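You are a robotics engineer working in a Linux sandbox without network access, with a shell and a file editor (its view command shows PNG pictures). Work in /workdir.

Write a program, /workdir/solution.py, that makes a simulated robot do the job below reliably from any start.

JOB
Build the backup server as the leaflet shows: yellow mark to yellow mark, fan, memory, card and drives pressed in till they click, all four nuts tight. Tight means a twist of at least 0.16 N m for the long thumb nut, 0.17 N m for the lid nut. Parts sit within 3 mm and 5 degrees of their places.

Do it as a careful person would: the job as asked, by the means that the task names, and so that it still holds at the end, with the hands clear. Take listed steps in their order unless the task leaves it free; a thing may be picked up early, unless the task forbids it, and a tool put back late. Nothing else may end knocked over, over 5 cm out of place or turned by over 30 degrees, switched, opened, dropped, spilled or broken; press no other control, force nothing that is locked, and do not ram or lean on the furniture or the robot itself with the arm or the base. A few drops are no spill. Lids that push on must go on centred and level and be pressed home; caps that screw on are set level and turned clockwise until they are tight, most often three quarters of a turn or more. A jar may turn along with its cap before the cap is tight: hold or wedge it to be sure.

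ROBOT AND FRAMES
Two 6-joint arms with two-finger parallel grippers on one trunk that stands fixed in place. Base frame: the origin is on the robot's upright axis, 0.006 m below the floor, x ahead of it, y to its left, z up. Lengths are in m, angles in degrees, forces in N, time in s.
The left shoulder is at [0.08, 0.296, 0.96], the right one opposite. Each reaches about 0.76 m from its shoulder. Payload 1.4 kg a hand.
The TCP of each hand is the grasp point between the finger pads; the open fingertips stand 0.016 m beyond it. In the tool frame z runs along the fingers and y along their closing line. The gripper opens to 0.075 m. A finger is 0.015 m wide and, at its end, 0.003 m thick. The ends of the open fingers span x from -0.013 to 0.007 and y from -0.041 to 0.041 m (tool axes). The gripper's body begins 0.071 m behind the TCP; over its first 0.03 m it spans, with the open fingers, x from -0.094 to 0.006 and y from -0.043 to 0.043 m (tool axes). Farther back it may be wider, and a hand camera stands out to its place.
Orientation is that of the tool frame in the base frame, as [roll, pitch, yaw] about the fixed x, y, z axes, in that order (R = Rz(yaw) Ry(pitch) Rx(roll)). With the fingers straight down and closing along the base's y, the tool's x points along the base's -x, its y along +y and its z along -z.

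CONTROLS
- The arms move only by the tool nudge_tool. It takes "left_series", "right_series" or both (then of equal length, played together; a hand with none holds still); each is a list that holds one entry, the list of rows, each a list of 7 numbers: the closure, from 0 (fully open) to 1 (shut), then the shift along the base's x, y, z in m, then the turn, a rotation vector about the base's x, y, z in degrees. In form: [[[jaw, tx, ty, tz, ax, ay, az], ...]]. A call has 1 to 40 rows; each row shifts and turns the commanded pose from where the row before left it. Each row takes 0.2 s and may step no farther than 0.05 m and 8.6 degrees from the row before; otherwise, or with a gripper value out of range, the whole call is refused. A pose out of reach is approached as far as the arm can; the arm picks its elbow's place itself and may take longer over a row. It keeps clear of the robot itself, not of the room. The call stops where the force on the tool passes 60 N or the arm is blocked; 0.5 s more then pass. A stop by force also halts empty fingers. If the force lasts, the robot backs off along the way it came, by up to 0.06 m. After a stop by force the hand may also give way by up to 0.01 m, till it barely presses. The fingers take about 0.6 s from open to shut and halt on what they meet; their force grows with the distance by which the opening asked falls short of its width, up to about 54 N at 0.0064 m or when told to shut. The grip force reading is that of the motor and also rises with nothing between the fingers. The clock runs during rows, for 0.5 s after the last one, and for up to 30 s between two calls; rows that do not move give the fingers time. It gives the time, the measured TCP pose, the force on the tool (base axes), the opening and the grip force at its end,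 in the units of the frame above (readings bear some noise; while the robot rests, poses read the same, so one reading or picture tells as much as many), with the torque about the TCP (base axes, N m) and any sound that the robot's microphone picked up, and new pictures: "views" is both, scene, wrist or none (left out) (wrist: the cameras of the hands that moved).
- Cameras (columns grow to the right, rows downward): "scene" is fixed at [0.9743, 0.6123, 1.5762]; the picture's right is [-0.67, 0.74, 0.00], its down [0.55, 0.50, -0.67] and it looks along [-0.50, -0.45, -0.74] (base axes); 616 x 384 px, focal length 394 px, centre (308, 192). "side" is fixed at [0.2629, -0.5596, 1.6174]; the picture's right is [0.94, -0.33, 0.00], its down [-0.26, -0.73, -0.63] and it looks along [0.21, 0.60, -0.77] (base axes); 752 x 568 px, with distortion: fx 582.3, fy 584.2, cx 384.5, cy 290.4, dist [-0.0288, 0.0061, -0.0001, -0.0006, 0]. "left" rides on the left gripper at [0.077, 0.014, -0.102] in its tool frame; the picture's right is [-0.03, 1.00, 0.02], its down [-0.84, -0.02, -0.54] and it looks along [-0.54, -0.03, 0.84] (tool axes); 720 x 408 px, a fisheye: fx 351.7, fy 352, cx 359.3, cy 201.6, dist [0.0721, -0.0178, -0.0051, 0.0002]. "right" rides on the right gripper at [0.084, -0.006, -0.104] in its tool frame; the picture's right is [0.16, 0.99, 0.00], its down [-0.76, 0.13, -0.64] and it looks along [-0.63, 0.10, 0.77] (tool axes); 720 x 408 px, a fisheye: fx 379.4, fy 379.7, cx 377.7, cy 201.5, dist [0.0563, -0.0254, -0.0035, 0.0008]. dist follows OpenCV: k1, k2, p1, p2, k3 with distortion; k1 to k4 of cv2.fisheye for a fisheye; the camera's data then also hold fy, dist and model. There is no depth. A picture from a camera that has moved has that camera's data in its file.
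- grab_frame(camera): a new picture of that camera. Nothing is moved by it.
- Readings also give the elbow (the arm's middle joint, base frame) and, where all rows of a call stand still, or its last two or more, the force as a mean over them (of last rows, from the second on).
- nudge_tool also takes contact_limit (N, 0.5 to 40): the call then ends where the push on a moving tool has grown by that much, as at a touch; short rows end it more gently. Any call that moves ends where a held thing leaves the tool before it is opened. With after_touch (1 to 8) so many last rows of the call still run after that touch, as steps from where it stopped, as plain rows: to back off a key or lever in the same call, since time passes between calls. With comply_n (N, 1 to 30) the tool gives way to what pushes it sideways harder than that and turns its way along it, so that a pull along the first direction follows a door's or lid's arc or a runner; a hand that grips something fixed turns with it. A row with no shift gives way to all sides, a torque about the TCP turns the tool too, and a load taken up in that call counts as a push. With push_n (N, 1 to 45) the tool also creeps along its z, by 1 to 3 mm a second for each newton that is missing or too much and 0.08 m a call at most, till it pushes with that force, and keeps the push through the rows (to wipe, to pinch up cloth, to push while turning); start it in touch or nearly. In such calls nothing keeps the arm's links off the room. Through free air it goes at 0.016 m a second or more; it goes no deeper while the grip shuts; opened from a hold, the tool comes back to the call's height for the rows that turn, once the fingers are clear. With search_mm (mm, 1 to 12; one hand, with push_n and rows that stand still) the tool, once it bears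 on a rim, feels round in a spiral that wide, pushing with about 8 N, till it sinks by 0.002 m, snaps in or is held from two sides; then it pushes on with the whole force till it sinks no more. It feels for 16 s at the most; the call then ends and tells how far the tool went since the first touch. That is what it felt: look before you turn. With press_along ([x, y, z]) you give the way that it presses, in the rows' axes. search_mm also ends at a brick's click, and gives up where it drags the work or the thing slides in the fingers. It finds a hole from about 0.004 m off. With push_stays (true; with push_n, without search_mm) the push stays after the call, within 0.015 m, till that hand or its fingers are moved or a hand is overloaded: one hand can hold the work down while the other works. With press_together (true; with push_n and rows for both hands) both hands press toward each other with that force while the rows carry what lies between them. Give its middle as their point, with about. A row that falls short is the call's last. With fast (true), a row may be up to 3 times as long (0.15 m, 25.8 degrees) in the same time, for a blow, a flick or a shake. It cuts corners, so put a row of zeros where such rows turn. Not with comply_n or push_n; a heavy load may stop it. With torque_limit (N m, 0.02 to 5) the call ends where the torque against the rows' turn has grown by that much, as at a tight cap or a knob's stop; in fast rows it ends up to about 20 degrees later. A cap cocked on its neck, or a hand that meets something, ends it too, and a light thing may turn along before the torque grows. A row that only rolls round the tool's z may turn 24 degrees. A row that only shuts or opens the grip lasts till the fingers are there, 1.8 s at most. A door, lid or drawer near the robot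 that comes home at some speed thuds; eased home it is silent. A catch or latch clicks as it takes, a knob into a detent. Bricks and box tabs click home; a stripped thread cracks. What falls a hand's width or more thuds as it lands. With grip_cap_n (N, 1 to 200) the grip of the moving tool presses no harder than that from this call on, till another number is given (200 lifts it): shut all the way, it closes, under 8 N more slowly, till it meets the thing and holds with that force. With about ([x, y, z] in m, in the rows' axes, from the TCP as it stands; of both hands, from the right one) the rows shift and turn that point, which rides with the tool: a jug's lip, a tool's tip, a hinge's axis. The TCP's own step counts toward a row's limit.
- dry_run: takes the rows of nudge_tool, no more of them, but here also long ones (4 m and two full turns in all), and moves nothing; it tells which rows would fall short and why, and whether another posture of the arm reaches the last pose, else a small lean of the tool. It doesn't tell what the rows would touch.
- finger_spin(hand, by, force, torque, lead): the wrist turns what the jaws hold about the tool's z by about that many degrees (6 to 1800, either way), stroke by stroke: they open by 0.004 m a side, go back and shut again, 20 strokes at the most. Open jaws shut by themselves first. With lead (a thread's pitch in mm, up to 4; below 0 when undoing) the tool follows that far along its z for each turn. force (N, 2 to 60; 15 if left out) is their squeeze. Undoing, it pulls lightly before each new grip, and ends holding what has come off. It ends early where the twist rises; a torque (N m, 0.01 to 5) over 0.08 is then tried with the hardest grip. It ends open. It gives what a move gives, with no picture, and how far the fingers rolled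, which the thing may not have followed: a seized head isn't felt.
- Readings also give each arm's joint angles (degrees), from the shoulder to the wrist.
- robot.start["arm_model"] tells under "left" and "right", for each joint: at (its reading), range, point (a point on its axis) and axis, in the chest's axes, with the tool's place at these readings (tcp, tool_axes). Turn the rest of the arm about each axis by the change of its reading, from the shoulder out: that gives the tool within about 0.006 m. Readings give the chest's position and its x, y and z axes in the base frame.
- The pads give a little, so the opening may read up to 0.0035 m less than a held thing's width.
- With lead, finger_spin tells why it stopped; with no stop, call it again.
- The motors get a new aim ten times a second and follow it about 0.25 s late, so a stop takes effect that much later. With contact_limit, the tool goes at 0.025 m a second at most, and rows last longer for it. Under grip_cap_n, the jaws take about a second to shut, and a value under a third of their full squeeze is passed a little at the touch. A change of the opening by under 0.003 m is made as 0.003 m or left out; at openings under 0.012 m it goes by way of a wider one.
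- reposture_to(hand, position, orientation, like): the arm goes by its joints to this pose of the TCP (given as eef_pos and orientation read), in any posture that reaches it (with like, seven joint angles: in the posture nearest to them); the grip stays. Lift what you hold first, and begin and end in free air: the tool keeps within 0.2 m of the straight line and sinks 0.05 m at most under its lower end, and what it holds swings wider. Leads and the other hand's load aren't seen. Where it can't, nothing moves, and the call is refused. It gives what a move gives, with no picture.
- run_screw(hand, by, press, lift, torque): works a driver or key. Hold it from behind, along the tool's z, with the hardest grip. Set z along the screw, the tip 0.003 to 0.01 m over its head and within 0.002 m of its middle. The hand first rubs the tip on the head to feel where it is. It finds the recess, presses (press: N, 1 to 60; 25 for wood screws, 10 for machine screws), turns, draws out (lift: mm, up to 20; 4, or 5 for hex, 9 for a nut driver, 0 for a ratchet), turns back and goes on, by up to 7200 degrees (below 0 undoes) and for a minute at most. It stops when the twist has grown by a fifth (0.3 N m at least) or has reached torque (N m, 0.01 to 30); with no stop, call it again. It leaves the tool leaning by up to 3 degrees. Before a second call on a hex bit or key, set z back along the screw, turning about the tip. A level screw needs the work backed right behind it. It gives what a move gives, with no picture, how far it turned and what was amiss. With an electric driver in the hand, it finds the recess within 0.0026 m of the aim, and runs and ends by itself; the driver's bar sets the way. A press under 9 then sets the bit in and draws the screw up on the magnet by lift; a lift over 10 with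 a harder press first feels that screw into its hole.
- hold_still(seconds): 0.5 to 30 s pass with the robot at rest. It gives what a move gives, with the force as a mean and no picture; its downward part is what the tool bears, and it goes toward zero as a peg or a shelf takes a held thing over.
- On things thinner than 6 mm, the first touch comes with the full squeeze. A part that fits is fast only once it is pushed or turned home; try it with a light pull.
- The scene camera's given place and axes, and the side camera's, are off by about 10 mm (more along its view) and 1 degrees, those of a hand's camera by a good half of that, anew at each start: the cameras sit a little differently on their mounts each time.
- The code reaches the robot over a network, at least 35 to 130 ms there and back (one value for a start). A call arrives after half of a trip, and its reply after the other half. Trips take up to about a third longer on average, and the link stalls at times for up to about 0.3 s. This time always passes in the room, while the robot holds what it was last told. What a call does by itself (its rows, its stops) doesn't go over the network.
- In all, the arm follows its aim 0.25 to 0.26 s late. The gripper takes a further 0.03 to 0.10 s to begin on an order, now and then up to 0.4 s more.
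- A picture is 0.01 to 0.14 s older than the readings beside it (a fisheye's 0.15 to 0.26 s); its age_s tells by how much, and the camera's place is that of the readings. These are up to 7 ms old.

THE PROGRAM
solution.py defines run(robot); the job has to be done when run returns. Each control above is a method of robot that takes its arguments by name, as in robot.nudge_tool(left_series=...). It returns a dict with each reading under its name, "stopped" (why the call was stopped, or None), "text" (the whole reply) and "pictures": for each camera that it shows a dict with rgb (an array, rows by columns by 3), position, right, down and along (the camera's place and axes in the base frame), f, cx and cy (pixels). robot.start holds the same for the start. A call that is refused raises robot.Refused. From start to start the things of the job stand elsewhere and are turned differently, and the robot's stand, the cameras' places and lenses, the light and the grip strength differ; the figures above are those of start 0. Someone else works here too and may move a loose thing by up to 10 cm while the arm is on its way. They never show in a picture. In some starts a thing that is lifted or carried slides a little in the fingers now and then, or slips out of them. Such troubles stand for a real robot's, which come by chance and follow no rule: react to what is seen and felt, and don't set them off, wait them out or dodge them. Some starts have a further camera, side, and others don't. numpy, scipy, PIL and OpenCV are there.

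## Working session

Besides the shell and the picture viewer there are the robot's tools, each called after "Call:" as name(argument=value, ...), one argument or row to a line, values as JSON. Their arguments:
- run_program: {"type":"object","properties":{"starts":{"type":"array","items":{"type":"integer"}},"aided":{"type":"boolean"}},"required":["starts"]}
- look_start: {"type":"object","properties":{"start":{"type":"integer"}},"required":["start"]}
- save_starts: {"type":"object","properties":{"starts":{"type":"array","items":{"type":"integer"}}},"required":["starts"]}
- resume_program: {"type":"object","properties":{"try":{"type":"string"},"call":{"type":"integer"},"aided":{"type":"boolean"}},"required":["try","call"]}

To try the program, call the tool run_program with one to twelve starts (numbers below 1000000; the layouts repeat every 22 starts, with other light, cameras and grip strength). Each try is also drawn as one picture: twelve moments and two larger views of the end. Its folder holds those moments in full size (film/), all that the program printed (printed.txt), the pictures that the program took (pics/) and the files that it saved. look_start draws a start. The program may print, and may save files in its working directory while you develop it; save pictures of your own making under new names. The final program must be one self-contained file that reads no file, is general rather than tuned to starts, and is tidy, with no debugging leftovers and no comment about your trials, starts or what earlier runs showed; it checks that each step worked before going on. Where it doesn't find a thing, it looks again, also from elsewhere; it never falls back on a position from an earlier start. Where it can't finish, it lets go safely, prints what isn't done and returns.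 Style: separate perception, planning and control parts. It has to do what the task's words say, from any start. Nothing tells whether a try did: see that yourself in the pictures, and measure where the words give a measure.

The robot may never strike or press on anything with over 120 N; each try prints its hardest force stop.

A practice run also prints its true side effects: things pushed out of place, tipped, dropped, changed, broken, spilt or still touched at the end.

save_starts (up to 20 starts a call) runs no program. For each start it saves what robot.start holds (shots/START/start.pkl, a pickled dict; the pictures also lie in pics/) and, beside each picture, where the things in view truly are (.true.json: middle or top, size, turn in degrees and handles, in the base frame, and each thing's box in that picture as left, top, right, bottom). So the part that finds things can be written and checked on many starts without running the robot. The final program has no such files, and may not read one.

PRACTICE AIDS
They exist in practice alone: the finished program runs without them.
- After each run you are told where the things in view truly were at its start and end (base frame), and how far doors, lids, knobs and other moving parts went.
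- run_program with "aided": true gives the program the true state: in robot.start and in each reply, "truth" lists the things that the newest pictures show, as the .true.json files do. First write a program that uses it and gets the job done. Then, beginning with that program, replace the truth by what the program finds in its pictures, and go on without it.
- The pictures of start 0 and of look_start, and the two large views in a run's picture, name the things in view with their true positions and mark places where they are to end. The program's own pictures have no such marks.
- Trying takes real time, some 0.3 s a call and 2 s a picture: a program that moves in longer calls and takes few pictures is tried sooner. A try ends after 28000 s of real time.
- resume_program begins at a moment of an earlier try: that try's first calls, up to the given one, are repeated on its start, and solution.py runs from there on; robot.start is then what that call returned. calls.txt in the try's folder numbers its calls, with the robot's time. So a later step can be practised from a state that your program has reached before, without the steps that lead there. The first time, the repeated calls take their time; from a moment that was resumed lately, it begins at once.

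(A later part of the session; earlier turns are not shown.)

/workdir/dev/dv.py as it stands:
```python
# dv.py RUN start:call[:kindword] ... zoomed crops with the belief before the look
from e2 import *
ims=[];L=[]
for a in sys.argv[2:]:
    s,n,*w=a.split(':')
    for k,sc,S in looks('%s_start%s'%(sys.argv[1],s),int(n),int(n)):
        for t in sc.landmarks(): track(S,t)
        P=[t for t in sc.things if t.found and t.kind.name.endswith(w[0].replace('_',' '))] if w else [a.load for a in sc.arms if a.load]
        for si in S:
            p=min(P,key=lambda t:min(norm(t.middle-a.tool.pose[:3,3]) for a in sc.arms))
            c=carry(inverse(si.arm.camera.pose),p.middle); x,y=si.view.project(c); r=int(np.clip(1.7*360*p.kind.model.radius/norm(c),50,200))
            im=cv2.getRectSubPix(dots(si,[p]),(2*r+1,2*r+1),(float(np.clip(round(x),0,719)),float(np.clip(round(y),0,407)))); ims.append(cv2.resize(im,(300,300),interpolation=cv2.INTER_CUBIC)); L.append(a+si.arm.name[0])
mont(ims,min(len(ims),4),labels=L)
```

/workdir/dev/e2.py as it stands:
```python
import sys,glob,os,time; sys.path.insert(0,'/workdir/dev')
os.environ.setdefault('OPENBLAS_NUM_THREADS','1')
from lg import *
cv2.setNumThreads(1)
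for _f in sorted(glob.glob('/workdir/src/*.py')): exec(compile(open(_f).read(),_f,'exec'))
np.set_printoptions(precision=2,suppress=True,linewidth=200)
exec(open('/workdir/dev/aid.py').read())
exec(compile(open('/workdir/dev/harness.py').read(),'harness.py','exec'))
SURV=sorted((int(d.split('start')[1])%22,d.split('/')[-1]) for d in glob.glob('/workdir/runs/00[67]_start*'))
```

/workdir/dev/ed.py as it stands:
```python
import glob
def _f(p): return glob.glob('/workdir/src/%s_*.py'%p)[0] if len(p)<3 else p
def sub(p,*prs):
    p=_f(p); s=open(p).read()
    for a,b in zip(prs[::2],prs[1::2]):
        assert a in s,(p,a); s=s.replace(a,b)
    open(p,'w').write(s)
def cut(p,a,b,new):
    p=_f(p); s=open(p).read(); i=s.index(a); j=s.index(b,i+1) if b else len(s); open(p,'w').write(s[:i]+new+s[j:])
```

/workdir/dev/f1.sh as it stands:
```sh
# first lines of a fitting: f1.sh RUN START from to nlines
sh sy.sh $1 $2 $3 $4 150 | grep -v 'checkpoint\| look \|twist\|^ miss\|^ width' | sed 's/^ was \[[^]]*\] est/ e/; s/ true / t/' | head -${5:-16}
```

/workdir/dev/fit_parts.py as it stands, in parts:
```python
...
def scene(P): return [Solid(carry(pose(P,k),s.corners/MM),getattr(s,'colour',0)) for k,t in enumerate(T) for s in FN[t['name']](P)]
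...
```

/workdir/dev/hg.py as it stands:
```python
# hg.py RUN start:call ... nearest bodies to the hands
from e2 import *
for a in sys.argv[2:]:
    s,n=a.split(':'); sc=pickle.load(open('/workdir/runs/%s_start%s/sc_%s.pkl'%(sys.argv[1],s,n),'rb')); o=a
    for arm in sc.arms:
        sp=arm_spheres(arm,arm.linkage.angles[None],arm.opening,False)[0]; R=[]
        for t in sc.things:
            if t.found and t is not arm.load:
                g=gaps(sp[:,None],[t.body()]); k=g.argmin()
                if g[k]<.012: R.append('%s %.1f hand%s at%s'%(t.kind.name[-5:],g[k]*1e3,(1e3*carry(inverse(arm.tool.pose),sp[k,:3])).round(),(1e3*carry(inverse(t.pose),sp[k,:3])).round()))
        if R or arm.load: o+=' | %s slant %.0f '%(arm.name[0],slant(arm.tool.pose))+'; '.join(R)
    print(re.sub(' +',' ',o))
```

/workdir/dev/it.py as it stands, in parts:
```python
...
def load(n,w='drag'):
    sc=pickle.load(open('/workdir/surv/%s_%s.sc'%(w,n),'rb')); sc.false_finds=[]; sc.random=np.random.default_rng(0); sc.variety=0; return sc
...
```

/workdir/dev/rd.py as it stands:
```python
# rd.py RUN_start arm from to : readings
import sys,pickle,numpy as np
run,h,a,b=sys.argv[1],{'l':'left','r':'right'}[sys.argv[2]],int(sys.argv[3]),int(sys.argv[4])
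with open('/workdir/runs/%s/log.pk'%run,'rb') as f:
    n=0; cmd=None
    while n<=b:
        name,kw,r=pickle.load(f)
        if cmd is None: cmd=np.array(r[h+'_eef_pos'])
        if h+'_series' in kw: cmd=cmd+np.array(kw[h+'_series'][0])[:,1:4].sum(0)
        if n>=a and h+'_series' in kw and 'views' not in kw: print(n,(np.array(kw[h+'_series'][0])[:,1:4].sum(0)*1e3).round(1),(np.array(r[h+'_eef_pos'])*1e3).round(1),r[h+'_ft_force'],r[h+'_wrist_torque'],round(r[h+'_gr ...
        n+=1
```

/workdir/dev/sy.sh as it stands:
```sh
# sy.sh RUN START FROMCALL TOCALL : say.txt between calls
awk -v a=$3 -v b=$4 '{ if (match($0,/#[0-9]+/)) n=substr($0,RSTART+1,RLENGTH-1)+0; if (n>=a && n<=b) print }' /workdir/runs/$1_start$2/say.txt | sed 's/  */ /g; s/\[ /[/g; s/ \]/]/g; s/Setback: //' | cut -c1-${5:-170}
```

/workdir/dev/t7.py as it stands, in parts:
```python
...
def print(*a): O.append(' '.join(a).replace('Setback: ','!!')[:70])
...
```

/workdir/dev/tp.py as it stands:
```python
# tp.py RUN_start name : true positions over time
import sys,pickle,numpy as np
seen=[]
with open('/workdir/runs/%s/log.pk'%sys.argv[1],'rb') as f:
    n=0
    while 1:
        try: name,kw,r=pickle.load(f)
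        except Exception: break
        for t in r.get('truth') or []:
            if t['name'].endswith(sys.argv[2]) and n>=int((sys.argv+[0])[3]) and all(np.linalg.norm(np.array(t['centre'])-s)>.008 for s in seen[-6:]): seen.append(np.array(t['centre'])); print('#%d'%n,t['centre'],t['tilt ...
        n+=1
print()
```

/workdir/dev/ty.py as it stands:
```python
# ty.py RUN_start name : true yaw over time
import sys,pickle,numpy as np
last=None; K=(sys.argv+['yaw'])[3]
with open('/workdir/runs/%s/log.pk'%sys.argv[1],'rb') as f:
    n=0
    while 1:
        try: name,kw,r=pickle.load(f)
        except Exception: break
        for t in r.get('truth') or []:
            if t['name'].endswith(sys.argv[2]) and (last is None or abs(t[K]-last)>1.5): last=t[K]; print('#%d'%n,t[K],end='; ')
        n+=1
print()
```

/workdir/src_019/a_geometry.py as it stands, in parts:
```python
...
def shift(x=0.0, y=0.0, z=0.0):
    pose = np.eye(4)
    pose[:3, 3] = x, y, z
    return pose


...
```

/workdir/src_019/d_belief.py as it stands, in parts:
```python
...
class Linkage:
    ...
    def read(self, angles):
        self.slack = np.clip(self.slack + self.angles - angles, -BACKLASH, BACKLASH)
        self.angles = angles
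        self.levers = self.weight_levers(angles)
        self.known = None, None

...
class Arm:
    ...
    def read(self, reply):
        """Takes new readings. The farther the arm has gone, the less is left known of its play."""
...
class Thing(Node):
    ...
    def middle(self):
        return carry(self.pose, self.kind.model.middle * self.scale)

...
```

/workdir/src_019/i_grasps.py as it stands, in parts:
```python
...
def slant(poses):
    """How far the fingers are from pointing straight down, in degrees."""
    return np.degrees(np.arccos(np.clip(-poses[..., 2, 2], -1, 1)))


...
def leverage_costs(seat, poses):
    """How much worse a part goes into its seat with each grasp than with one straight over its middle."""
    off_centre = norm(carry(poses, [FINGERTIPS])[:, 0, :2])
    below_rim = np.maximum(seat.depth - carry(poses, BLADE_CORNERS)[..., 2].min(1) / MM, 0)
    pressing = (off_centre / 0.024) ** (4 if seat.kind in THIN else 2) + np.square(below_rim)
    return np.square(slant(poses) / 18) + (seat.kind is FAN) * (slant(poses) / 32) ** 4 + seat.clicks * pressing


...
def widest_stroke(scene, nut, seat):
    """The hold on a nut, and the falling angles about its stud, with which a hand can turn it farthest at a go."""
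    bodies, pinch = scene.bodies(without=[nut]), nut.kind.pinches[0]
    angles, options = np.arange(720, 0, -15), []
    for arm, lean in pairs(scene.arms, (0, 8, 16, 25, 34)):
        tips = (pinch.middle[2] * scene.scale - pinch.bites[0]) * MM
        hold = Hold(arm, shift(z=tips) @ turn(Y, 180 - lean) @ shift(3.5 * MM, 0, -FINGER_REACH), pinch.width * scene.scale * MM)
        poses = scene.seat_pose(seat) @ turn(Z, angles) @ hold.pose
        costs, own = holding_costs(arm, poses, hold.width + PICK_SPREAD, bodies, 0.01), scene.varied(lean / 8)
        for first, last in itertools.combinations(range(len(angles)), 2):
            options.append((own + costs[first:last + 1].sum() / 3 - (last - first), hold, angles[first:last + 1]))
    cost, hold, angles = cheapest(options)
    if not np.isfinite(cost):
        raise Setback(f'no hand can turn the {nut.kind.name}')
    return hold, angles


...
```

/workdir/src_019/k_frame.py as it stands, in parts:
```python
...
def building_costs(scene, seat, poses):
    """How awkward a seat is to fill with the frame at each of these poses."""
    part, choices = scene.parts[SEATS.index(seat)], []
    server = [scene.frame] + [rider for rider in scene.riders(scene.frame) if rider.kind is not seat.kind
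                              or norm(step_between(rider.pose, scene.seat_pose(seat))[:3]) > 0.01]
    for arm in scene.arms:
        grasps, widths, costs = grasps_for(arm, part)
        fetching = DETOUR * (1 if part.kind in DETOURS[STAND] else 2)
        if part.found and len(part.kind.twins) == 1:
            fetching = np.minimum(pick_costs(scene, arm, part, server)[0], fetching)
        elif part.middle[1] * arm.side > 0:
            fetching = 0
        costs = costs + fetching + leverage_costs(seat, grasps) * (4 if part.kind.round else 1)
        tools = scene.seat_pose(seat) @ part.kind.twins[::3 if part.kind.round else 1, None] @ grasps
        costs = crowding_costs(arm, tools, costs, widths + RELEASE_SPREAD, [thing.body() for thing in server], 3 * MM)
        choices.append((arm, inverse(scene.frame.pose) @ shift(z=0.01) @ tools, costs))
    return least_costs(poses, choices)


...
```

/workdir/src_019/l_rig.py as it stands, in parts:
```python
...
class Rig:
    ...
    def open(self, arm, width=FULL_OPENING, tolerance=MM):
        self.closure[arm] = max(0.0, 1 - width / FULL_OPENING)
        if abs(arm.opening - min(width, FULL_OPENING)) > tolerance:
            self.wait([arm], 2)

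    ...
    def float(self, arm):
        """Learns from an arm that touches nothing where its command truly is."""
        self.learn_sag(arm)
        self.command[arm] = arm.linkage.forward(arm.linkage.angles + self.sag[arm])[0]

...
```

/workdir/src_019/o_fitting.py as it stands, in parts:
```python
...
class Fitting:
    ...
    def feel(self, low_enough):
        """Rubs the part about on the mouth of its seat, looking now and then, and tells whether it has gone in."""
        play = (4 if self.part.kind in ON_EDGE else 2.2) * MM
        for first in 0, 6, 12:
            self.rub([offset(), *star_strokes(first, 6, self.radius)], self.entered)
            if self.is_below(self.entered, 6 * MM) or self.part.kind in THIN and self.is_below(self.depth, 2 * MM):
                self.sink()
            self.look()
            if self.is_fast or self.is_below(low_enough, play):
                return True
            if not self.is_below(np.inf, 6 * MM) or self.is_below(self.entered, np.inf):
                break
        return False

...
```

```bash
cd /workdir/dev; cat > rb.py <<'EOF'
# rb.py RUN_start from to : rub tables (x y z | aim | fz)
import sys,re,numpy as np
t=open('/workdir/runs/%s/rub.txt'%sys.argv[1]).read()
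for m in re.finditer(r'#(\d+) \n(.*?\]\])',t,re.S):
    if int(sys.argv[2])<=int(m[1])<=int(sys.argv[3]):
        A=np.array([[float(x) for x in r.replace('[',' ').replace(']',' ').split()] for r in m[2].split('\n')])
        print('#'+m[1],' '.join('(%.1f,%.1f,%.1f|%.0f,%.0f|F%.0f)'%tuple(c[[0,1,2,6,7,10]]) for c in A.T))
EOF
python rb.py 019_start112 230 343; python rb.py 019_start114 750 830; python rd.py 019_start112 r 238 252; sh sy.sh 019 114 735 760 | grep pick
```

```text
#247 (1.0,1.4,12.4|0,0|F1) (1.0,1.4,12.1|0,0|F4) (1.5,1.0,12.8|1,-0|F4) (0.7,-3.0,12.7|-2,-0|F3) (2.8,4.9,12.0|-0,-1|F5) (1.8,2.4,12.2|-2,0|F6) (0.6,-7.1,12.1|-3,-3|F4)
#265 (0.7,-0.6,13.5|0,0|F7) (0.8,-1.2,13.4|0,0|F5) (0.9,-1.0,13.6|1,0|F2) (1.3,-3.4,12.8|-1,1|F4) (4.3,4.2,11.9|-0,1|F6)
#269 (2.3,1.4,13.5|0,0|F6) (-2.6,-1.4,14.8|-2,-1|F6) (5.1,-7.7,12.6|2,-0|F4)
#302 (-0.0,-1.2,13.4|0,0|F7) (-0.0,-0.6,12.8|0,0|F7) (0.2,-0.9,13.2|1,0|F2) (2.2,-1.1,11.0|-1,1|F5) (-3.8,-2.3,14.8|0,-0|F5) (-2.1,-0.5,14.6|0,3|F2) (5.6,-5.2,10.8|1,0|F4)
#341 (0.4,2.0,12.0|0,0|F4) (-0.0,2.2,11.7|0,0|F5) (0.5,1.2,11.9|1,-1|F5) (-0.0,-0.7,12.5|-1,-0|F-0) (2.4,-0.4,12.9|1,-2|F-2) (-1.7,1.4,11.2|-1,1|F6) (2.9,-5.3,10.3|-1,-2|F3)
#791 (0.7,0.1,4.5|0,0|F3) (1.7,-0.2,5.2|0,0|F3) (1.4,-0.0,4.6|0,0|F4) (1.8,0.2,5.1|-2,1|F2) (2.1,1.7,4.2|-1,-1|F1) (2.7,1.4,4.1|-2,1|F5) (3.0,1.4,4.1|-3,-2|F3) (7.2,-0.7,3.4|-2,-0|F4)
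#795 (5.5,-1.5,5.6|0,0|F3) (5.1,-0.8,4.9|-4,-0|F4) (7.2,-2.2,4.9|-1,0|F2)
#829 (1.0,0.0,4.5|0,0|F2) (1.5,0.2,4.5|0,0|F2) (1.7,0.3,4.5|0,-0|F2) (1.4,0.2,4.0|-2,0|F5) (2.1,2.3,4.3|-1,-1|F2) (2.7,2.2,3.8|-2,0|F3) (2.5,2.3,3.3|-3,-3|F5) (8.4,5.0,3.3|-2,-1|F2)
238 [-0.1  0.3 -0.8] [457.9 -30.2 802.7] [0.7, 2.9, 0.2] [0.07, 0.09, 0.0] 9.9
240 [-1.6  0.7 -6.4] [456.5 -30.3 800.3] [-3.2, -7.4, 2.8] [0.06, 0.1, 0.05] 9.9
241 [ -3.2  -2.6 -12.2] [457.4 -30.7 798.9] [2.0, 7.6, 0.6] [0.22, 0.22, 0.06] 9.9
242 [ 1.5  1.4 -0.3] [457.3 -30.3 798.8] [-1.3, 1.5, 4.5] [0.44, 0.34, 0.14] 9.9
243 [-0.1  4.1  3.4] [456.5 -28.3 799.3] [-1.8, -5.2, 3.7] [0.02, 0.1, 0.05] 9.9
244 [ 4.9 -7.3  3. ] [461.4 -27.7 800.9] [0.6, 5.9, 3.4] [0.28, 0.48, -0.1] 9.9
245 [-4.9 -1.9 -4. ] [456.1 -32.2 797.7] [-3.9, -6.7, 5.0] [0.17, 0.1, 0.14] 9.9
246 [4.9 3.5 1.7] [458.8 -30.6 798.4] [-3.7, -2.4, 5.5] [0.49, 0.41, 0.17] 9.9
247 [4.5 3.4 3.3] [465.7 -24.4 801. ] [-0.3, 3.1, 3.5] [0.19, 0.41, 0.05] 9.9
249 [ 1.7  4.1 22.2] [463.7 -27.4 807.1] [-0.7, -1.4, -2.2] [0.01, -0.08, 0.01] 9.9
251 [-9.8 -3.6 -8.3] [456.7 -29.6 805.6] [-2.7, -9.0, 2.1] [-0.03, -0.04, 0.08] 9.9
252 [ 1.8  1.5 -0.9] [458.3 -28.5 803. ] [-2.0, -4.1, 1.3] [0.0, -0.01, 0.01] 9.9
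* pick #746 fan r(lean 0 off 0 wedge 0) slant 1
```

```bash
cd /workdir/dev; python hg.py 019 112:248 112:266 112:1500 2>&1 | tail -3; sh f1.sh 019 112 1480 1600 14; python rb.py 019_start112 1480 1680 | cut -c1-260; sh sy.sh 019 112 1660 1860 130 | grep -v ' look ' | awk 'NR<8||NR%9==0' | head -24
```

```text
    s,n=a.split(':'); sc=pickle.load(open('/workdir/runs/%s_start%s/sc_%s.pkl'%(sys.argv[1],s,n),'rb')); o=a
                                     ~~~~^^^^^^^^^^^^^^^^^^^^^^^^^^^^^^^^^^^^^^^^^^^^^^^^^^^^^^^^^^^^^
FileNotFoundError: [Errno 2] No such file or directory: '/workdir/runs/019_start112/sc_1500.pkl'
 in hand [-2. 0.2 0.6 0.7 -0.1 -0.5]
 vantage True el 22 d 0.29 apart 96 cpu 0.1
 e [6.2 10.8 23.4 10.4 -0.9 -1.5] t[5.9 12.5 24.7 165. 3.]
 e [-1. -0.8 20.4 -0.1 1.3 0.6] t[-1.4 3.7 20.9 167. 8.]
 e [-1. -0.5 20.6 0.7 0.8 0.8] t[-1.4 3.7 20.9 167. 8.]
 e [-1.7 3.4 15.4 -0.5 0.1 -0.8] t[-1.4 3.7 15.3 166. 9.]
 e [0.3 -0.4 12. -0.2 -0.4 0.1] t[-0.3 0.9 13.4 166. 8.]
 strokes 5 z 1.6 -1.0 -1.9 -1.8 -1.8
 e [0.4 -2.6 1.3 -0.3 0.1 7.3] t[-0.3 0.9 3. 167. 8.]
 e [1.7 -3. 11.1 0.7 -0.6 8.4] t[1.8 1.4 11.5 167. 7.]
 e [0.3 3.1 17.1 -0.1 1.2 0.2] t[-0.1 3.6 17.2 159. 8.]
 e [1. -0.1 18.3 -2.5 -0.5 -1.9] t[0.4 1.5 18.1 158. 8.]
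 e [1. -0.1 18.3 -2.1 -1.2 -0.3] t[0.4 1.5 18.1 158. 8.]
 e [2.1 7.2 9.4 1.2 0.3 0.9] t[0.4 1.5 9.6 158. 6.]
#1512 (0.1,-0.2,1.6|0,0|F0) (0.9,-1.0,-1.0|0,-0|F3) (-0.0,-0.7,-1.9|1,-1|F4) (0.3,-0.8,-1.8|-0,-0|F3) (0.4,-0.7,-1.8|0,-1|F4)
#1543 (3.0,5.8,5.0|0,0|F1)
#1554 (4.2,9.5,-5.3|0,0|F1)
#1587 (-0.6,4.4,10.3|0,0|F0) (0.0,0.6,10.2|0,0|F1) (1.5,-0.6,9.6|1,-0|F3) (-2.6,2.1,10.1|-1,0|F4) (-0.3,-1.5,10.4|1,-2|F3) (0.7,1.2,9.5|0,1|F3) (-0.1,-0.9,9.8|-0,-2|F-1) (1.3,0.9,8.9|2,1|F5)
#1592 (-4.1,0.1,11.4|0,0|F-0) (-3.1,-0.0,10.7|-1,-1|F3) (2.4,-0.6,11.3|4,-0|F3) (1.1,7.3,0.9|-0,1|F3)
#1635 (2.3,6.8,30.5|0,0|F-1)
#1679 (3.8,6.5,27.4|0,0|F-1)
 was [0.3 -1.3 26.8] est [1.6 -1. 25.7 -2.3 1.2 0.3] true [9.7 0.9 22.8 -178. 1.]
 was [-1.3 -1.8 29.7] est [-0.8 -0.4 28.6 -2.4 1.7 0.2] true [7.8 1.7 25.6 -178. 2.]
 was [-0.7 -0.4 27.7] est [-3.7 4.7 28.8 -1.9 1.6 0.2] true [7.8 1.7 24.7 -178. 2.]
 strokes 1 z 27.4
 was [3.8 6.5 27.4] est [1.5 9. 31.2 -0.6 0.9 -0.1] true [13.4 5.3 26.6 -179. 2.]
 was [2.5 8.4 20.2] est [4.4 4.6 17.1 -0.3 0.7 -0.2] true [13.4 5.3 15.3 -179. 2.]
 was [0. -0.7 35.3] est [-2.1 4.3 36.6 -2.4 1.5 1.] true [9.1 1.6 31.3 -178. 2.]
 was [0.4 1. 25.6] est [-2.5 5.1 25.4 4.6 3.1 2.8] true [8.6 3.6 22.8 -178. 2.]
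 twist 0 T 0.03>0.09 lag [0.6 -1.5 -3.1 -0.5 0. 0.3] h 1.9 grip 59.8 t 2611.0 F [6.5 1.9 9.1]
 twist 0 T -0.02>0.13 lag [0.2 -1.4 -0.6 0.1 0.7 0.7] h 1.7 grip 23.0 t 2664.3 F [11.9 4.1 4.5]
 twist 0 T 0.03>0.12 lag [-0.3 -1.2 -0.5 -0.1 0.3 0.2] h 1.4 grip 21.4 t 2713.5 F [11.1 4.3 4.3]
 twist 0 T -0.05>0.09 lag [-1.5 -0.5 -1.9 -0.2 0.3 1.2] h 1.3 grip 23.0 t 2749.6 F [-5.1 -2.1 1.7]
```

```bash
cd /workdir/dev; python hg.py 019 112:248 112:266; sh sy.sh 019 112 1465 1515 150 | grep 'look\|pick'; python ty.py 019_start112 lid tilt | cut -c1-200; python dv.py 019 112:1495:lid_nut 112:1507:lid_nut 112:1513:lid_nut 112:1878:lid_nut; sh sy.sh 019 112 1690 1740 130 | grep -v ' look ' | head -12;  sh sy.sh 019 112 1845 1896 130 | tail -12
```

```text
112:248 | r slant 60 frame 4.6 hand[-52. -33. -82.] at[132. -40. 58.]
112:266 | r slant 60 frame 1.0 hand[-53. -33. -83.] at[129. -48. 56.]
 #1473 look r:lid 1.00/82 d4.0 MISS frame
 #1477 look r:lid 1.00/97 d2.4 r:nut 0.88/97 d2.3 MISS frame
* pick #1477 nut r(lean 40 off 4 wedge 0) slant 41
 #1479 look r:board 0.74/67 d0.7 r:nut 0.97/105 d2.2
 #1483 look r:nut 0.93/107 d4.9
 #1491 look r:nut 0.89/94 d2.8
 #1494 look l:frame 0.86/101 d0.9 r:frame 0.76/24 d5.9 r:lid 0.98/110 d6.7 l:lid 1.00/149 d0.8 r:nut 0.80/89 d2.2
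 #1497 look l:frame 0.93/99 d0.1 r:lid 1.00/100 d1.6 l:lid 1.00/148 d0.3 r:nut 0.79/115 d1.2
 #1498 look l:frame 0.94/99 d0.1 r:frame 0.61/16 d0.2 r:lid 1.00/101 d0.2 l:lid 1.00/148 d0.2 r:nut 0.82/96 d1.1
 #1503 look l:frame 0.95/94 d0.3 r:frame 0.66/16 d1.1 r:lid 1.00/102 d0.6 l:lid 1.00/148 d0.2 r:nut 0.65/96 d0.6 l:nut 0.56/39 d3.7
 #1506 look l:frame 0.92/93 d0.3 r:frame 0.74/16 d1.2 r:lid 0.98/103 d1.7 l:lid 1.00/147 d0.1 r:nut 0.79/120 d1.7
 #1513 look l:frame 0.93/85 d0.5 l:lid 1.00/147 d0.1 r:lid 0.93/101 d2.5 r:nut 0.78/119 d2.7
 #1515 look l:frame 0.87/94 d0.9 r:frame 0.74/15 d1.7 r:lid 0.99/102 d1.4 l:lid 1.00/145 d0.4 r:nut 0.77/126 d0.6
#0 0; #1320 4; #1321 7; #1323 3; #1329 40; #1347 4; #1350 0; 
 was [2.1 -0.6 25.4] est [3.1 -2.2 24.1 -2. 1.4 -0.3] true [11.6 -1.2 21.9 -178. 2.]
 was [0.4 1. 25.6] est [-2.5 5.1 25.4 4.6 3.1 2.8] true [8.6 3.6 22.8 -178. 2.]
 was [-1.2 0.6 16.8] est [3.5 -2.8 18.1 0.1 -0. -0.4] true [3.5 -2. 18.1 179. 4.]
 was [-0.2 -0.3 14.9] est [-0.9 -0.1 14.4 1.3 0.7 0.] true [-1. 0.3 14.3 -180. 5.]
 strokes 5 z 9.1 1.4 -1.3 -0.5 -0.8
 was [0.4 2.6 -0.8] est [-0.2 0.8 1.9 -0.3 0.2 0.1] true [-0.9 1.6 3. -180. 6.]
* => nut est 0.3 2.0 2.0 true [-0.3 0.9 2.1 -179. 0.] click False
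 twist 0 T -0.05>0.10 lag [1.2 -1.3 -3.2 -0.6 0.1 0.5] h 1.9 grip 59.7 t 2608.5 F [-1.7 -1.2 6.]
 twist 0 T 0.10>0.04 lag [1. -1.2 -2.5 -0.5 0. 0.2] h 1.9 grip 60.0 t 2609.5 F [9.9 3. 9.2]
 twist 0 T 0.04>0.03 lag [0.9 -1.4 -3.2 -0.5 0.2 0.3] h 1.9 grip 60.3 t 2610.2 F [-1.2 -0.7 7.1]
 twist 0 T 0.03>0.09 lag [0.6 -1.5 -3.1 -0.5 0. 0.3] h 1.9 grip 59.8 t 2611.0 F [6.5 1.9 9.1]
 twist 0 T -0.04>0.09 lag [-0.2 -2.6 -1.3 -0.3 0.5 0.3] h 1.9 grip 22.5 t 2618.9 F [12.5 4.6 3.9]
!! #1856 the fingers have missed the lid nut.
* survey #1876 scale 1.063
== checkpoint survey call 1876 t 2815.9 cpu 368
 #1879 look r:lid 0.95/132 d9.3 r:nut 0.84/85 d5.8 MISS frame
!! #1884 the fingers have missed the lid nut.
 #1888 look r:lid 0.95/124 d7.9 r:nut 0.86/103 d9.6 MISS frame
!! #1893 the fingers have missed the lid nut.
== checkpoint p12 call 1895 t 2849.2 cpu 369
 step return_board 
== checkpoint preturn_board call 1895 t 2849.2 cpu 369
!! #1896 Not done: lid nut.
```

View /workdir/v/a.png

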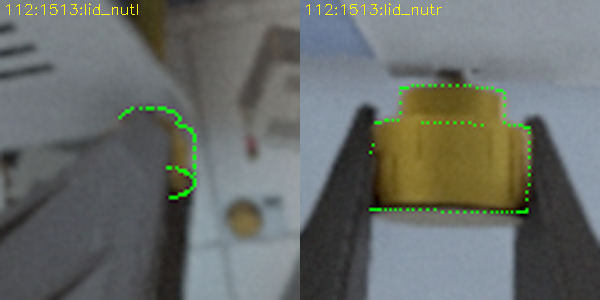

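```bash
cd /workdir/dev; cat ty.py; sh sy.sh 019 112 1700 1856 130 | grep twist | awk 'NR>4' | cut -d' ' -f3,5,7-12,14 | awk 'NR%4==1'; python rd.py 019_start112 r 1849 1856;  python rd.py 019_start112 r 1882 1884; python - <<'EOF'
from e2 import *
sc=pickle.load(open('/workdir/runs/019_start112/sc_1879.pkl','rb')); nut=[p for p in sc.parts if p.kind is LID_NUT and p.middle[0]>.6][0]
sc.variety=0; h,a=widest_stroke(sc,nut,SEATS[12]); print(h.arm.name,slant(h.pose),a)
EOF
python dv.py 019 112:1879:lid_nut 112:1888:lid_nut
```

```text
# ty.py RUN_start name : true yaw over time
import sys,pickle,numpy as np
last=None; K=(sys.argv+['yaw'])[3]
with open('/workdir/runs/%s/log.pk'%sys.argv[1],'rb') as f:
    n=0
    while 1:
        try: name,kw,r=pickle.load(f)
        except Exception: break
        for t in r.get('truth') or []:
            if t['name'].endswith(sys.argv[2]) and (last is None or abs(t[K]-last)>1.5): last=t[K]; print('#%d'%n,t[K],end='; ')
        n+=1
print()
0 -0.04>0.09 [-0.2 -2.6 -1.3 -0.3 0.5 0.3] 1.9
0 0.00>0.05 [-0.4 -3.2 -2.1 -0.1 0.3 0.2] 1.8
0 -0.02>0.13 [0.2 -1.4 -0.6 0.1 0.7 0.7] 1.7
0 0.02>0.09 [-0.8 -2.1 -1.3 -0.2 0.2 0.4] 1.6
0 -0.02>0.09 [0.7 -2.7 -1.6 -0.3 0.2 0.3] 1.5
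0 -0.09>0.04 [0.1 -1.4 -3.4 -0.4 0.1 0.7] 1.4
0 -0.04>0.09 [-0.9 -2.3 -1.6 -0.3 0.3 0.6] 1.4
0 -0.01>0.09 [0.5 -3.5 -1.8 -0.4 0.5 0.5] 1.2
1849 [0. 0. 0.] [636.5 -63.2 879.5] [1.7, 0.7, 2.6] [-0.09, 0.02, -0.02] 39.7
1850 [10.2 -2.2 18.3] [639.6 -71.  880.7] [-13.4, -4.1, -1.7] [0.02, -0.06, -0.1] 39.7
1851 [0. 0. 0.] [640.6 -73.  880.6] [-7.2, -2.3, 0.0] [0.06, -0.1, -0.01] 19.7
1852 [-10.2   2.2 -18.3] [638.1 -68.5 879.1] [-13.3, -5.5, 1.0] [-0.13, -0.1, 0.09] 19.7
1853 [0. 0. 0.] [638.6 -69.5 879.5] [0.1, 0.0, 3.1] [-0.01, -0.03, 0.08] 39.7
1854 [10.2 -2.2 18.3] [639.1 -69.  880.7] [-16.0, -4.4, -1.7] [0.02, -0.08, -0.08] 39.7
1855 [0.2 0.1 0.3] [640.3 -70.5 881.5] [-5.4, -1.5, -0.1] [0.0, -0.03, -0.06] 39.7
1856 [0. 0. 0.] [639.  -73.6 881.1] [6.2, 2.5, 2.0] [0.01, -0.1, -0.04] 16.5
1882 [  8.    9.9 -21.2] [636.  -70.9 882.9] [-0.7, -1.5, 0.9] [-0.03, 0.05, 0.01] 38.9
1883 [-1.4  4.7 -0.7] [634.6 -64.8 881.6] [0.1, -0.3, -0.6] [-0.01, -0.02, -0.01] 38.9
1884 [0. 0. 0.] [634.8 -67.5 881.1] [-5.6, -2.3, -0.4] [-0.01, 0.02, -0.03] 0.0
right 34.00000000000001 [615 600]
```

```bash
cd /workdir/dev; python - <<'EOF'
from ed import *
sub('i',"shift(3.5 * MM, 0, -FINGER_REACH), pinch.width * scene.scale * MM)","shift((3.5 - 0.2 * lean) * MM, 0, -FINGER_REACH),\n                    pinch.width * scene.scale * MM)","(0, 8, 16, 25, 34)","(0, 8, 16, 25, 34, 42)")
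sub('o',"play = (4 if self.part.kind in ON_EDGE else 2.2) * MM","play = (4 if self.part.kind in ON_EDGE or self.part.kind.round else 2.2) * MM")
sub('k',"costs = costs + fetching + leverage_costs(seat, grasps) * (4 if part.kind.round else 1)","costs = costs + fetching + leverage_costs(seat, grasps) + part.kind.round * (slant(grasps) / 10.5) ** 3")
EOF
sh f1.sh 019 114 1085 1165 30; python rb.py 019_start114 1085 1160 | cut -c1-300; python tp.py 2>&1 | tail -1; head -3 tp.py
```

```text
 in hand [2.9 8.7 -0.7 -1.2 0.3 -1.9]
* hand over #1088 l(lean 0 off 24 wedge 0)
 in hand [-2.7 -0.3 3.6 0.1 -2. -0.3]
 vantage False el 35 d 0.56 apart 75 cpu 0.6
 e [3.8 2.3 35.7 0.5 -1.4 0.8] t[1.9 2.2 48.8 0. 178.]
 e [3.8 0.3 21.6 -0. -6.3 0.7] t[-0.9 0.7 31.9 0. 178.]
 e [-0.4 0.2 18.5 -0. 0.4 0.1] t[-0.9 0.7 28.9 -1. 171.]
 e [-0.4 0.1 18.5 -0.2 0.3 0.1] t[-0.9 0.7 28.9 -1. 171.]
 e [0.3 -0.8 11.6 0. -0.3 0.2] t[-0.7 -0.3 21.9 -1. 172.]
 strokes 4 z 5.3 3.7 3.4 3.2
 e [-0.4 -1.5 4.7 -1.2 -0.8 0.2] t[-2.7 -0.6 14.9 -1. 172.]
 press -12.0 [-0.6 -0.4 -0.5 -0.2 0.2 -0.] [-0.5 2.4 13.]
 press -22.0 [-1.9 -1.4 -3.1 -0.6 1.2 0.3] [0.1 3.2 22.2]
 press -32.0 [-3. 0.6 -8.1 -0.2 1.4 0.5] [-0.8 2.6 29.8]
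 press -42.0 [-5.1 2.6 -12.9 0.2 1.8 0.5] [-0.8 5.1 37.9]
 press -50.0 [-5.4 2.4 -13.7 0.2 1.9 0.5] [-1.7 4.1 45.3]
 pressed #1131 False 
 e [-4.1 -1.4 2.7 -1.6 1.3 -0.4] t[-4.8 -0. 9. -1. 177.]
 strokes 1 z 1.4
 e [-4.3 -2.1 2.1 -1.2 1. 0.] t[-4.6 -1. 8. 0. 178.]
 press -12.0 [-1.1 -0.5 -1.3 -0.2 0.3 0.] [-0.6 2.4 12.9]
 press -22.0 [-2.3 -1.6 -3. -0.4 0.8 0.1] [-1.9 4.1 21.3]
 press -32.0 [-3. -0.4 -5.9 -0.1 1.1 0.2] [-1.2 1.2 30.5]
 press -42.0 [-4.8 1.1 -9.4 0.4 1.7 0.2] [-1.7 4.4 38.1]
 press -50.0 [-5. 0.7 -10.3 0.4 1.8 0.2] [-3.1 4.7 45.6]
 pressed #1140 False 
 e [-4.1 -2.1 1.1 -1.9 0. 0.1] t[-4.6 -1. 8. 0. 178.]
 press -12.0 [-0.7 -0.8 -1.4 -0.2 0.2 0.1] [-0.1 1.2 12.9]
 press -22.0 [-1.6 -1.9 -3. -0.3 0.7 0.] [-1.9 4.2 21.8]
 press -32.0 [-3. -0.5 -6.5 0. 1. 0.] [-0.2 1.7 30.6]
#1124 (-0.3,-1.5,5.3|0,0|F3) (1.0,-1.9,3.7|-0,-1|F8) (1.2,-2.2,3.4|1,-1|F9) (1.6,-2.1,3.2|1,-2|F9)
#1133 (-3.7,-1.9,1.4|0,0|F4)
#1149 (-4.0,-1.8,-0.5|0,0|F5)
IndexError: list index out of range
# tp.py RUN_start name : true positions over time
import sys,pickle,numpy as np
seen=[]
```

```bash
cd /workdir/dev; grep -n "3.5 - 0.2\|34, 42" ../src/i_grasps.py | wc -l; sed -n 1,28p ../src/b_models.py | tail -23; sed -n 104,133p ../src/b_models.py; cat ../src/g_survey.py | tail -n +6; sh sy.sh 019 114 1017 1120 150 | grep 'pick\|hand over\|look' | cut -c1-90 | head -24
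```

```text
2

BLACK, GREEN, YELLOW, GOLD, BRASS, STEEL, WHITE, RED, BLUE, PURPLE, GREY, FINGER, WOOD, TABLE, ROOM = range(15)
PALETTE = np.array([
    (30, 30, 32), (15, 75, 40), (170, 150, 25), (130, 105, 35), (100, 75, 20),
    (130, 130, 135), (165, 165, 160), (115, 15, 10), (15, 35, 90), (70, 45, 130),
    (95, 100, 110), (70, 70, 72), (110, 80, 45), (60, 80, 100), (80, 80, 80)], np.float32)

# A place where two fingers can hold a thing: its middle and the width there (mm), the closing line,
# how far the fingertips may reach past the middle (mm, best first), and how much worse than others it is.
Pinch = namedtuple('Pinch', 'middle width line bites cost', defaults=[0.0])
FACES = np.array([np.eye(4), turn(Y, 90), turn(Y, -90), turn(X, 90), turn(X, -90), turn(X, 180)])


class Kind:
    """A sort of thing: its shape, the turns about z that leave it the same, and where it can be held."""

    def __init__(self, name, solids, twins=(0,), pinches=(), spacing=2.0):
        self.name = name
        self.model = Model(solids, spacing)
        self.twins = np.array([turn(Z, angle) for angle in twins])
        self.round = len(twins) > 4
        self.pinches = [Pinch(*pinch) for pinch in pinches]

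    return solids


ANY_TURN = range(0, 360, 20)
FRAME = Kind('server frame', frame_solids(), spacing=2.5,
             pinches=[((a * 120, b * 88, 72), 10, turn(Z, yaw)[:3, 0], [10])
                      for a, b, yaw in pairs(SIDES, SIDES, range(0, 180, 30))])
PARTS_BOARD = Kind('parts board', parts_board_solids(), (0, 180), [((-84, -106, 13), 22, line, [4.5]) for line in (X, Y)], 4)
LID_BOARD = Kind('lid board', [box(110, 160, (0, 8.3), WOOD)], (0, 180), spacing=4)
PROCESSOR = Kind('processor', [box(18.75, 18.75, (0.8, 2.6), GREEN), box(15, 15, (2.6, 4.3), GREEN),
                               box(15, 15, (4.3, 4.4), WHITE), corner_mark(-15, -15, 12.2, 4.4)],
                 pinches=[((0, 0, 2), 37.5, line, [3]) for line in (X, Y)], spacing=1.5)
SINK = Kind('heat sink', sink_solids(), (0, 180), [((0, 0, 14), 56, Y, [9, 5]), ((0, 0, 16), 56, X, [7], 1),
                                                   *(((a * 42, 0, 2), 22, Y, [1], 4) for a in SIDES)])
THUMB_NUT = Kind('long thumb nut', [cylinder(0, 0, 7.9, (0, 1.9), RED), cylinder(0, 0, 5.3, (1.9, 29), RED),
                                    cylinder(0, 0, 8.9, (29, 41.7), RED)],
                 ANY_TURN, [((0, 0, 35), 18, Y, [7]), ((0, 0, 15.5), 10.5, Y, [5], 0.5)], spacing=1.2)
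FAN = Kind('processor fan', fan_solids(), (0, 90, 180, 270),
           [((x, 0, 9), 50, Y, [5, 2], abs(x) / 8) for x in (0, -16, 16)], spacing=1.5)
MEMORY = Kind('memory module', [box(66.5, 0.75, (0, 9), GOLD), box((-52, 66.3), 3.15, (9, 33), BLUE),
                                box((-66.3, -52), 3.15, (9, 33), YELLOW)],
              pinches=[*(((x, 0, 22), 6.5, Y, [9], abs(x) / 30) for x in (0, -24, 24, -54, 54)), ((0, 0, 16.5), 33, Z, [2], 3)])
CARD = Kind('network card', [box(0.8, 20, (0, 10.5), GOLD), box(0.8, (-24, 40.1), (10.5, 55.1), GREEN),
                             box(6, (-12, 22), (26.4, 53), BLACK), box(6.9, (-40.1, -24), (16.1, 55), YELLOW)],
            pinches=[((0, 2, 44), 12, X, [11]), ((0, -33, 36), 14, X, [6], 1.5), ((0, -33, 35.5), 39, Z, [4], 2)],
            spacing=1.5)
DRIVE = Kind('backup drive', [box(4.75, 50.2, (0, 70), GREY), box(4.85, 35.2, (27.8, 53.3), WHITE),
                              box(4.85, 35.2, (53.3, 63.1), PURPLE)],
             (0, 180), [((0, y, 58), 9.5, X, [12, 4], abs(y) / 20) for y in (0, -36, 36)])
LID = Kind('server lid', lid_solids(), (0, 180), [((x, 0, 23), 13, Y, [11], abs(x) / 8) for x in (0, -36, 36)], spacing=4)

class Survey:
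    """Pictures of the table from many sides; the last reply must be the robot's latest."""

    def __init__(self, scene, replies):
        self.scene = scene
        self.shots = [(reply, arm) for reply, arm in pairs(replies, scene.arms) if arm.name in reply['pictures']]
        greys = {arm: [] for _, arm in self.shots}
        for sight in self.sights():
            fingers = sight.view.covered(sight.as_seen([sight.arm.body()]))[::COARSE, ::COARSE]
            greys[sight.arm].append(tones_of(sight.view)[fingers])
        self.greys = {arm: np.median(np.vstack(tones), axis=0) for arm, tones in greys.items()}
        self.masks = [(sight.view, inverse(sight.arm.camera.pose), sight.view.covered(sight.hands)) for sight in self.sights()]

    def sights(self, indices=None):
        """Takes the arms back, in thought, to each picture in turn."""
        for index in range(len(self.shots)) if indices is None else indices:
            reply, arm = self.shots[index]
            self.scene.read(reply)
            yield Sight(self.scene, arm, reply['pictures'][arm.name])
        self.scene.read(self.shots[-1][0])

    def best_views(self, thing):
        """The pictures that show a thing, those first that show it largest and whole."""
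        points, merits = carry(thing.pose, thing.kind.model.points[:60] * thing.scale), []
        for view, to_camera, hidden in self.masks:
            pixels = view.project(carry(to_camera, points))
            columns, rows = pixels[view.inside(pixels, 8)].astype(int).T
            share = np.sum(~hidden[rows, columns]) / len(points)
            merits.append((share > 0.35) * share ** 2 / norm(carry(to_camera, thing.middle)))
        return np.argsort(merits)[::-1][:np.count_nonzero(merits)]

    def follow(self, thing, pose, leeway, most):
        """Fits a thing to the pictures, from a guess on and the best fits first, and tells how well that went."""
        thing.put(self.scene.table, pose, leeway)
        scores = dict.fromkeys(self.best_views(thing)[:most], 0.0)
        left, bar = list(scores), 0.78
        while left and bar > 0.49:
            for sight, index in zip(self.sights(tuple(left)), tuple(left)):
                fit = sight.fit(thing)
                scores[index] = fit.score * (fit.count > 15 and fit.share > 0.2)
                if scores[index] > bar and sight.take(thing, fit):
                    left.remove(index)
            bar = min(bar - 0.09, max(scores.values()) - 0.01)
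        return sum(sorted(scores.values())[-3:]) / np.clip(np.count_nonzero(list(scores.values())) + 0.4, 1, 3)

    def open_cells(self, *things):
        """The cells of the chart that lie on the table, within reach, and neither under the leaflet nor near these things."""
        scene = self.scene
        cells = (scene.overhang(CHART) < 0) & (norm((abs(CHART) - scene.arms[0].linkage.root)[..., :2]) < 0.78)
        back, aside, _ = np.moveaxis(carry(inverse(scene.leaflet), CHART), -1, 0)
        cells &= (back < 0) | (abs(aside) > 0.2 + back / 2)
        for thing in things:
            cells &= (norm((CHART - thing.middle)[..., :2]) > 0.2) | (not thing.found)
        return cells

    def find_flat(self, top, thing, allowed, leeway, least):
        """Tries a large flat thing where the top view suggests it, and keeps the best if it is good enough."""
        colours, best, where = seen_from_above(thing.kind, thing.scale), least, None
        yaws = range(0, 180, 4) if thing.kind is LID else heading(self.scene.edge[:, 1]) + np.arange(-40, 41, 4)
        for pose in itertools.islice(top.matches(colours, yaws, allowed), 4):
            pose = self.scene.table.pose @ pose @ shift(z=0.006 * (thing.kind is LID))
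            if best < least + 0.25:
                with self.scene.belief.on_trial():
                    score = self.follow(thing, pose, leeway, 5)
                best, where = (score + 0.03, pose) if score > best else (best, where)
        if where is not None:
            self.follow(thing, where, leeway, None)
            top.explain(thing)

    def find_frame(self):
        """Finds the frame in single pictures, as they don't agree before it has shown how the arms truly stand."""
        scene, leeway, greens, trials = self.scene, doubt((12, 12, 0), (0, 0, 3)), [], [(0.55, None)]
        for sight in self.sights():
            sight.fit_fingers()
            greens.append(np.sum((tones_of(sight.view) - self.greys[sight.arm]) @ (0, 1, -0.5) < -0.45))
        if scene.frame.found:
            with scene.belief.on_trial():
                trials.append((self.follow(scene.frame, scene.frame.pose, leeway, 7) + 0.1, scene.frame.pose))
        for index in np.argsort(greens)[:-7:-1]:
            if trials[-1][0] < 0.72:
                matches = TopView(self, [index]).matches(seen_from_above(FRAME, scene.scale), range(0, 360, 4), self.open_cells())
                pose = scene.table.pose @ next(matches)
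                with scene.belief.on_trial():
                    trials.append((self.follow(scene.frame, pose, leeway, 7), pose))
        pose = max(trials, key=lambda trial: trial[0])[1]
        if pose is not None:
            self.follow(scene.frame, pose, leeway, None)

    def find_workplace(self):
        """Finds the table's edge, the leaflet, the lid and the boards round the frame."""
        scene, frame, top = self.scene, self.scene.frame, TopView(self)
        top.explain(frame)
        nearer = norm(CHART) < norm(frame.pose[:2, 3]) - 0.08
        scene.edge = next(top.matches(np.repeat([[WOOD] * 251, [TABLE] * 251], 6, axis=0), np.arange(-60, 60, 0.7), nearer))
        back, aside, _ = np.moveaxis((CHART - frame.middle) @ scene.edge[:3, :3], -1, 0)
        yaws, behind = heading(scene.edge[:, 0]) + np.arange(-24, 25, 3), (back > 0.1) & (abs(aside) < 0.2)
        scene.leaflet = next(top.matches(np.repeat([[TABLE] * 91, [WHITE] * 91], 8, axis=0), yaws, behind))
        self.find_lid(top)
        for board, other in (scene.board, scene.lid), (scene.lid_board, scene.board):
            self.find_flat(top, board, self.open_cells(frame, other) & (scene.overhang(CHART) < -0.1), ON_TABLE, 0.5)

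    def find_lid(self, top):
        self.find_flat(top, self.scene.lid, self.open_cells(), doubt((8, 8, 3), (1.5, 1.5, 3)), 0.7)

    def find_part(self, chart, part):
        """Tries a part at the chart's guesses, and keeps the best if it is good enough."""
        tilt = 1.5 if part.kind.round else 5
        leeway, best, where = doubt((4, 4, 3), (tilt, tilt, 9)), 0.68, None
        for cells in itertools.islice(chart.likely_cells(part.kind), 4):
            for colour_score, pose in chart.guesses(part, cells, 6) if best < 0.85 else []:
                odds = 0.4 * colour_score + 0.04 * (pose[2, 2] - 1) - 0.25 * (pose[2, 2] < -0.5)
                odds -= 0.15 * any(kind is part.kind and norm(place - pose[:3, 3]) < 0.02 for kind, place in self.scene.false_finds)
                if best < 0.88 + odds and colour_score > 0.08:
                    with self.scene.belief.on_trial():
                        score = self.follow(part, pose, leeway, 3)
                        if score + odds > best and not self.scene.clashes(part, 7 * MM * (score > 0.8)):
                            best, where = score + odds, part.pose
        if where is not None:
            self.follow(part, where, leeway / 4, 6)
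            chart.explain(part)

    def find_parts(self):
        """Looks for all the small parts whose places aren't known."""
        chart = ColourChart(self, self.open_cells())
        for part in sorted(self.scene.parts, key=lambda part: (part.kind in (SINK, FAN), -part.kind.model.radius)):
            if not part.found and part.kind is not LID:
                self.find_part(chart, part)

    def load_board(self):
        """Turns the parts board so that its tall racks are by the drives, and lets the parts on it go with it."""
        scene, board = self.scene, self.scene.board
        parts = [part for part in scene.parts if part.parent is scene.table]
        drives_side = sum(carry(inverse(board.pose), part.middle)[1] for part in parts if part.kind is DRIVE)
        if drives_side < 0 and not scene.riders(board):
            board.local = board.local @ turn(Z, 180)
        for part in parts:
            part.ride_on(scene.bearer(part.middle), doubt(0, 0))

    def find_all(self):
        """Checks that the known things are still there, and looks for the others."""
        scene = self.scene
        self.find_frame()
        if not scene.frame.found or any(arm.load for arm in scene.arms):
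            return
        if scene.board.found:
            self.follow(scene.board, scene.board.pose, ON_TABLE, 6)
        else:
            self.find_workplace()
        for part in scene.loose_parts():
            if self.follow(part, part.pose, AT_REST / 9, 5) < (0.45 if part.kind is FAN else 0.55):
                part.parent = None
        if not scene.lid.found:
            self.find_lid(TopView(self))
        self.find_parts()
        if scene.board.found:
            self.load_board()
* pick #1017 modul r(lean 10 off 2 wedge 0) slant 13
 #1020 look r:board 1.00/82 d0.8 r:modul 0.98/170 d1.1
 #1026 look r:modul 0.94/207 d0.5
 #1032 look r:modul 0.91/118 d2.4
 #1035 look l:frame 0.65/215 d1.8 r:frame 0.64/206 d2.6 r:sink 0.77/95 d0.5 l:sink 0.60/79
 #1039 look l:frame 0.59/201 d0.5 r:frame 0.62/165 d1.7 r:sink 0.86/113 d2.2 l:sink 0.59/1
 #1040 look r:frame 0.68/175 d0.3 l:frame 0.57/203 d0.6 r:sink 0.82/112 d0.5 r:modul 0.94/
 #1045 look r:frame 0.60/176 d0.6 l:frame 0.57/199 d0.3 r:sink 0.84/113 d0.3 r:modul 0.95/
 #1050 look r:frame 0.65/150 d0.3 l:frame 0.57/196 d0.3 l:sink 0.62/114 d1.0 r:sink 0.89/1
 #1055 look r:frame 0.61/159 d0.9 l:frame 0.56/201 d0.4 r:sink 0.85/112 d0.7 l:sink 0.59/1
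 #1063 look l:frame 0.59/195 d0.3 r:frame 0.56/148 d2.6 l:sink 0.71/97 d2.2 r:sink 0.84/10
 #1068 look l:frame 0.58/190 d0.2 r:frame 0.63/145 d1.0 l:sink 0.68/100 d0.6 r:sink 0.80/1
 #1072 look r:frame 0.66/183 d0.8 l:frame 0.62/214 d0.2 r:sink 0.75/115 d0.9 l:sink 0.69/1
* pick #1072 modul r(lean 82 off 2 wedge -82) slant 29
 #1076 look r:board 1.00/96 d1.0 r:modul 0.76/285 d1.5
 #1080 look r:modul 0.77/291 d0.9
 #1087 look MISS modul
 #1088 look r:modul 0.69/239 d9.2
* hand over #1088 l(lean 0 off 24 wedge 0)
 #1091 look l:modul 0.83/118 d0.4 r:modul 0.66/237 d1.3
 #1093 look l:frame 0.82/115 d1.8 l:modul 0.78/170 d0.3
 #1097 look l:modul 0.80/137 d0.8
 #1108 look l:modul 0.69/124 d4.4
 #1110 look l:frame 0.79/149 d1.3 l:sink 0.84/143 d0.6 l:modul 0.77/105 d0.9
```

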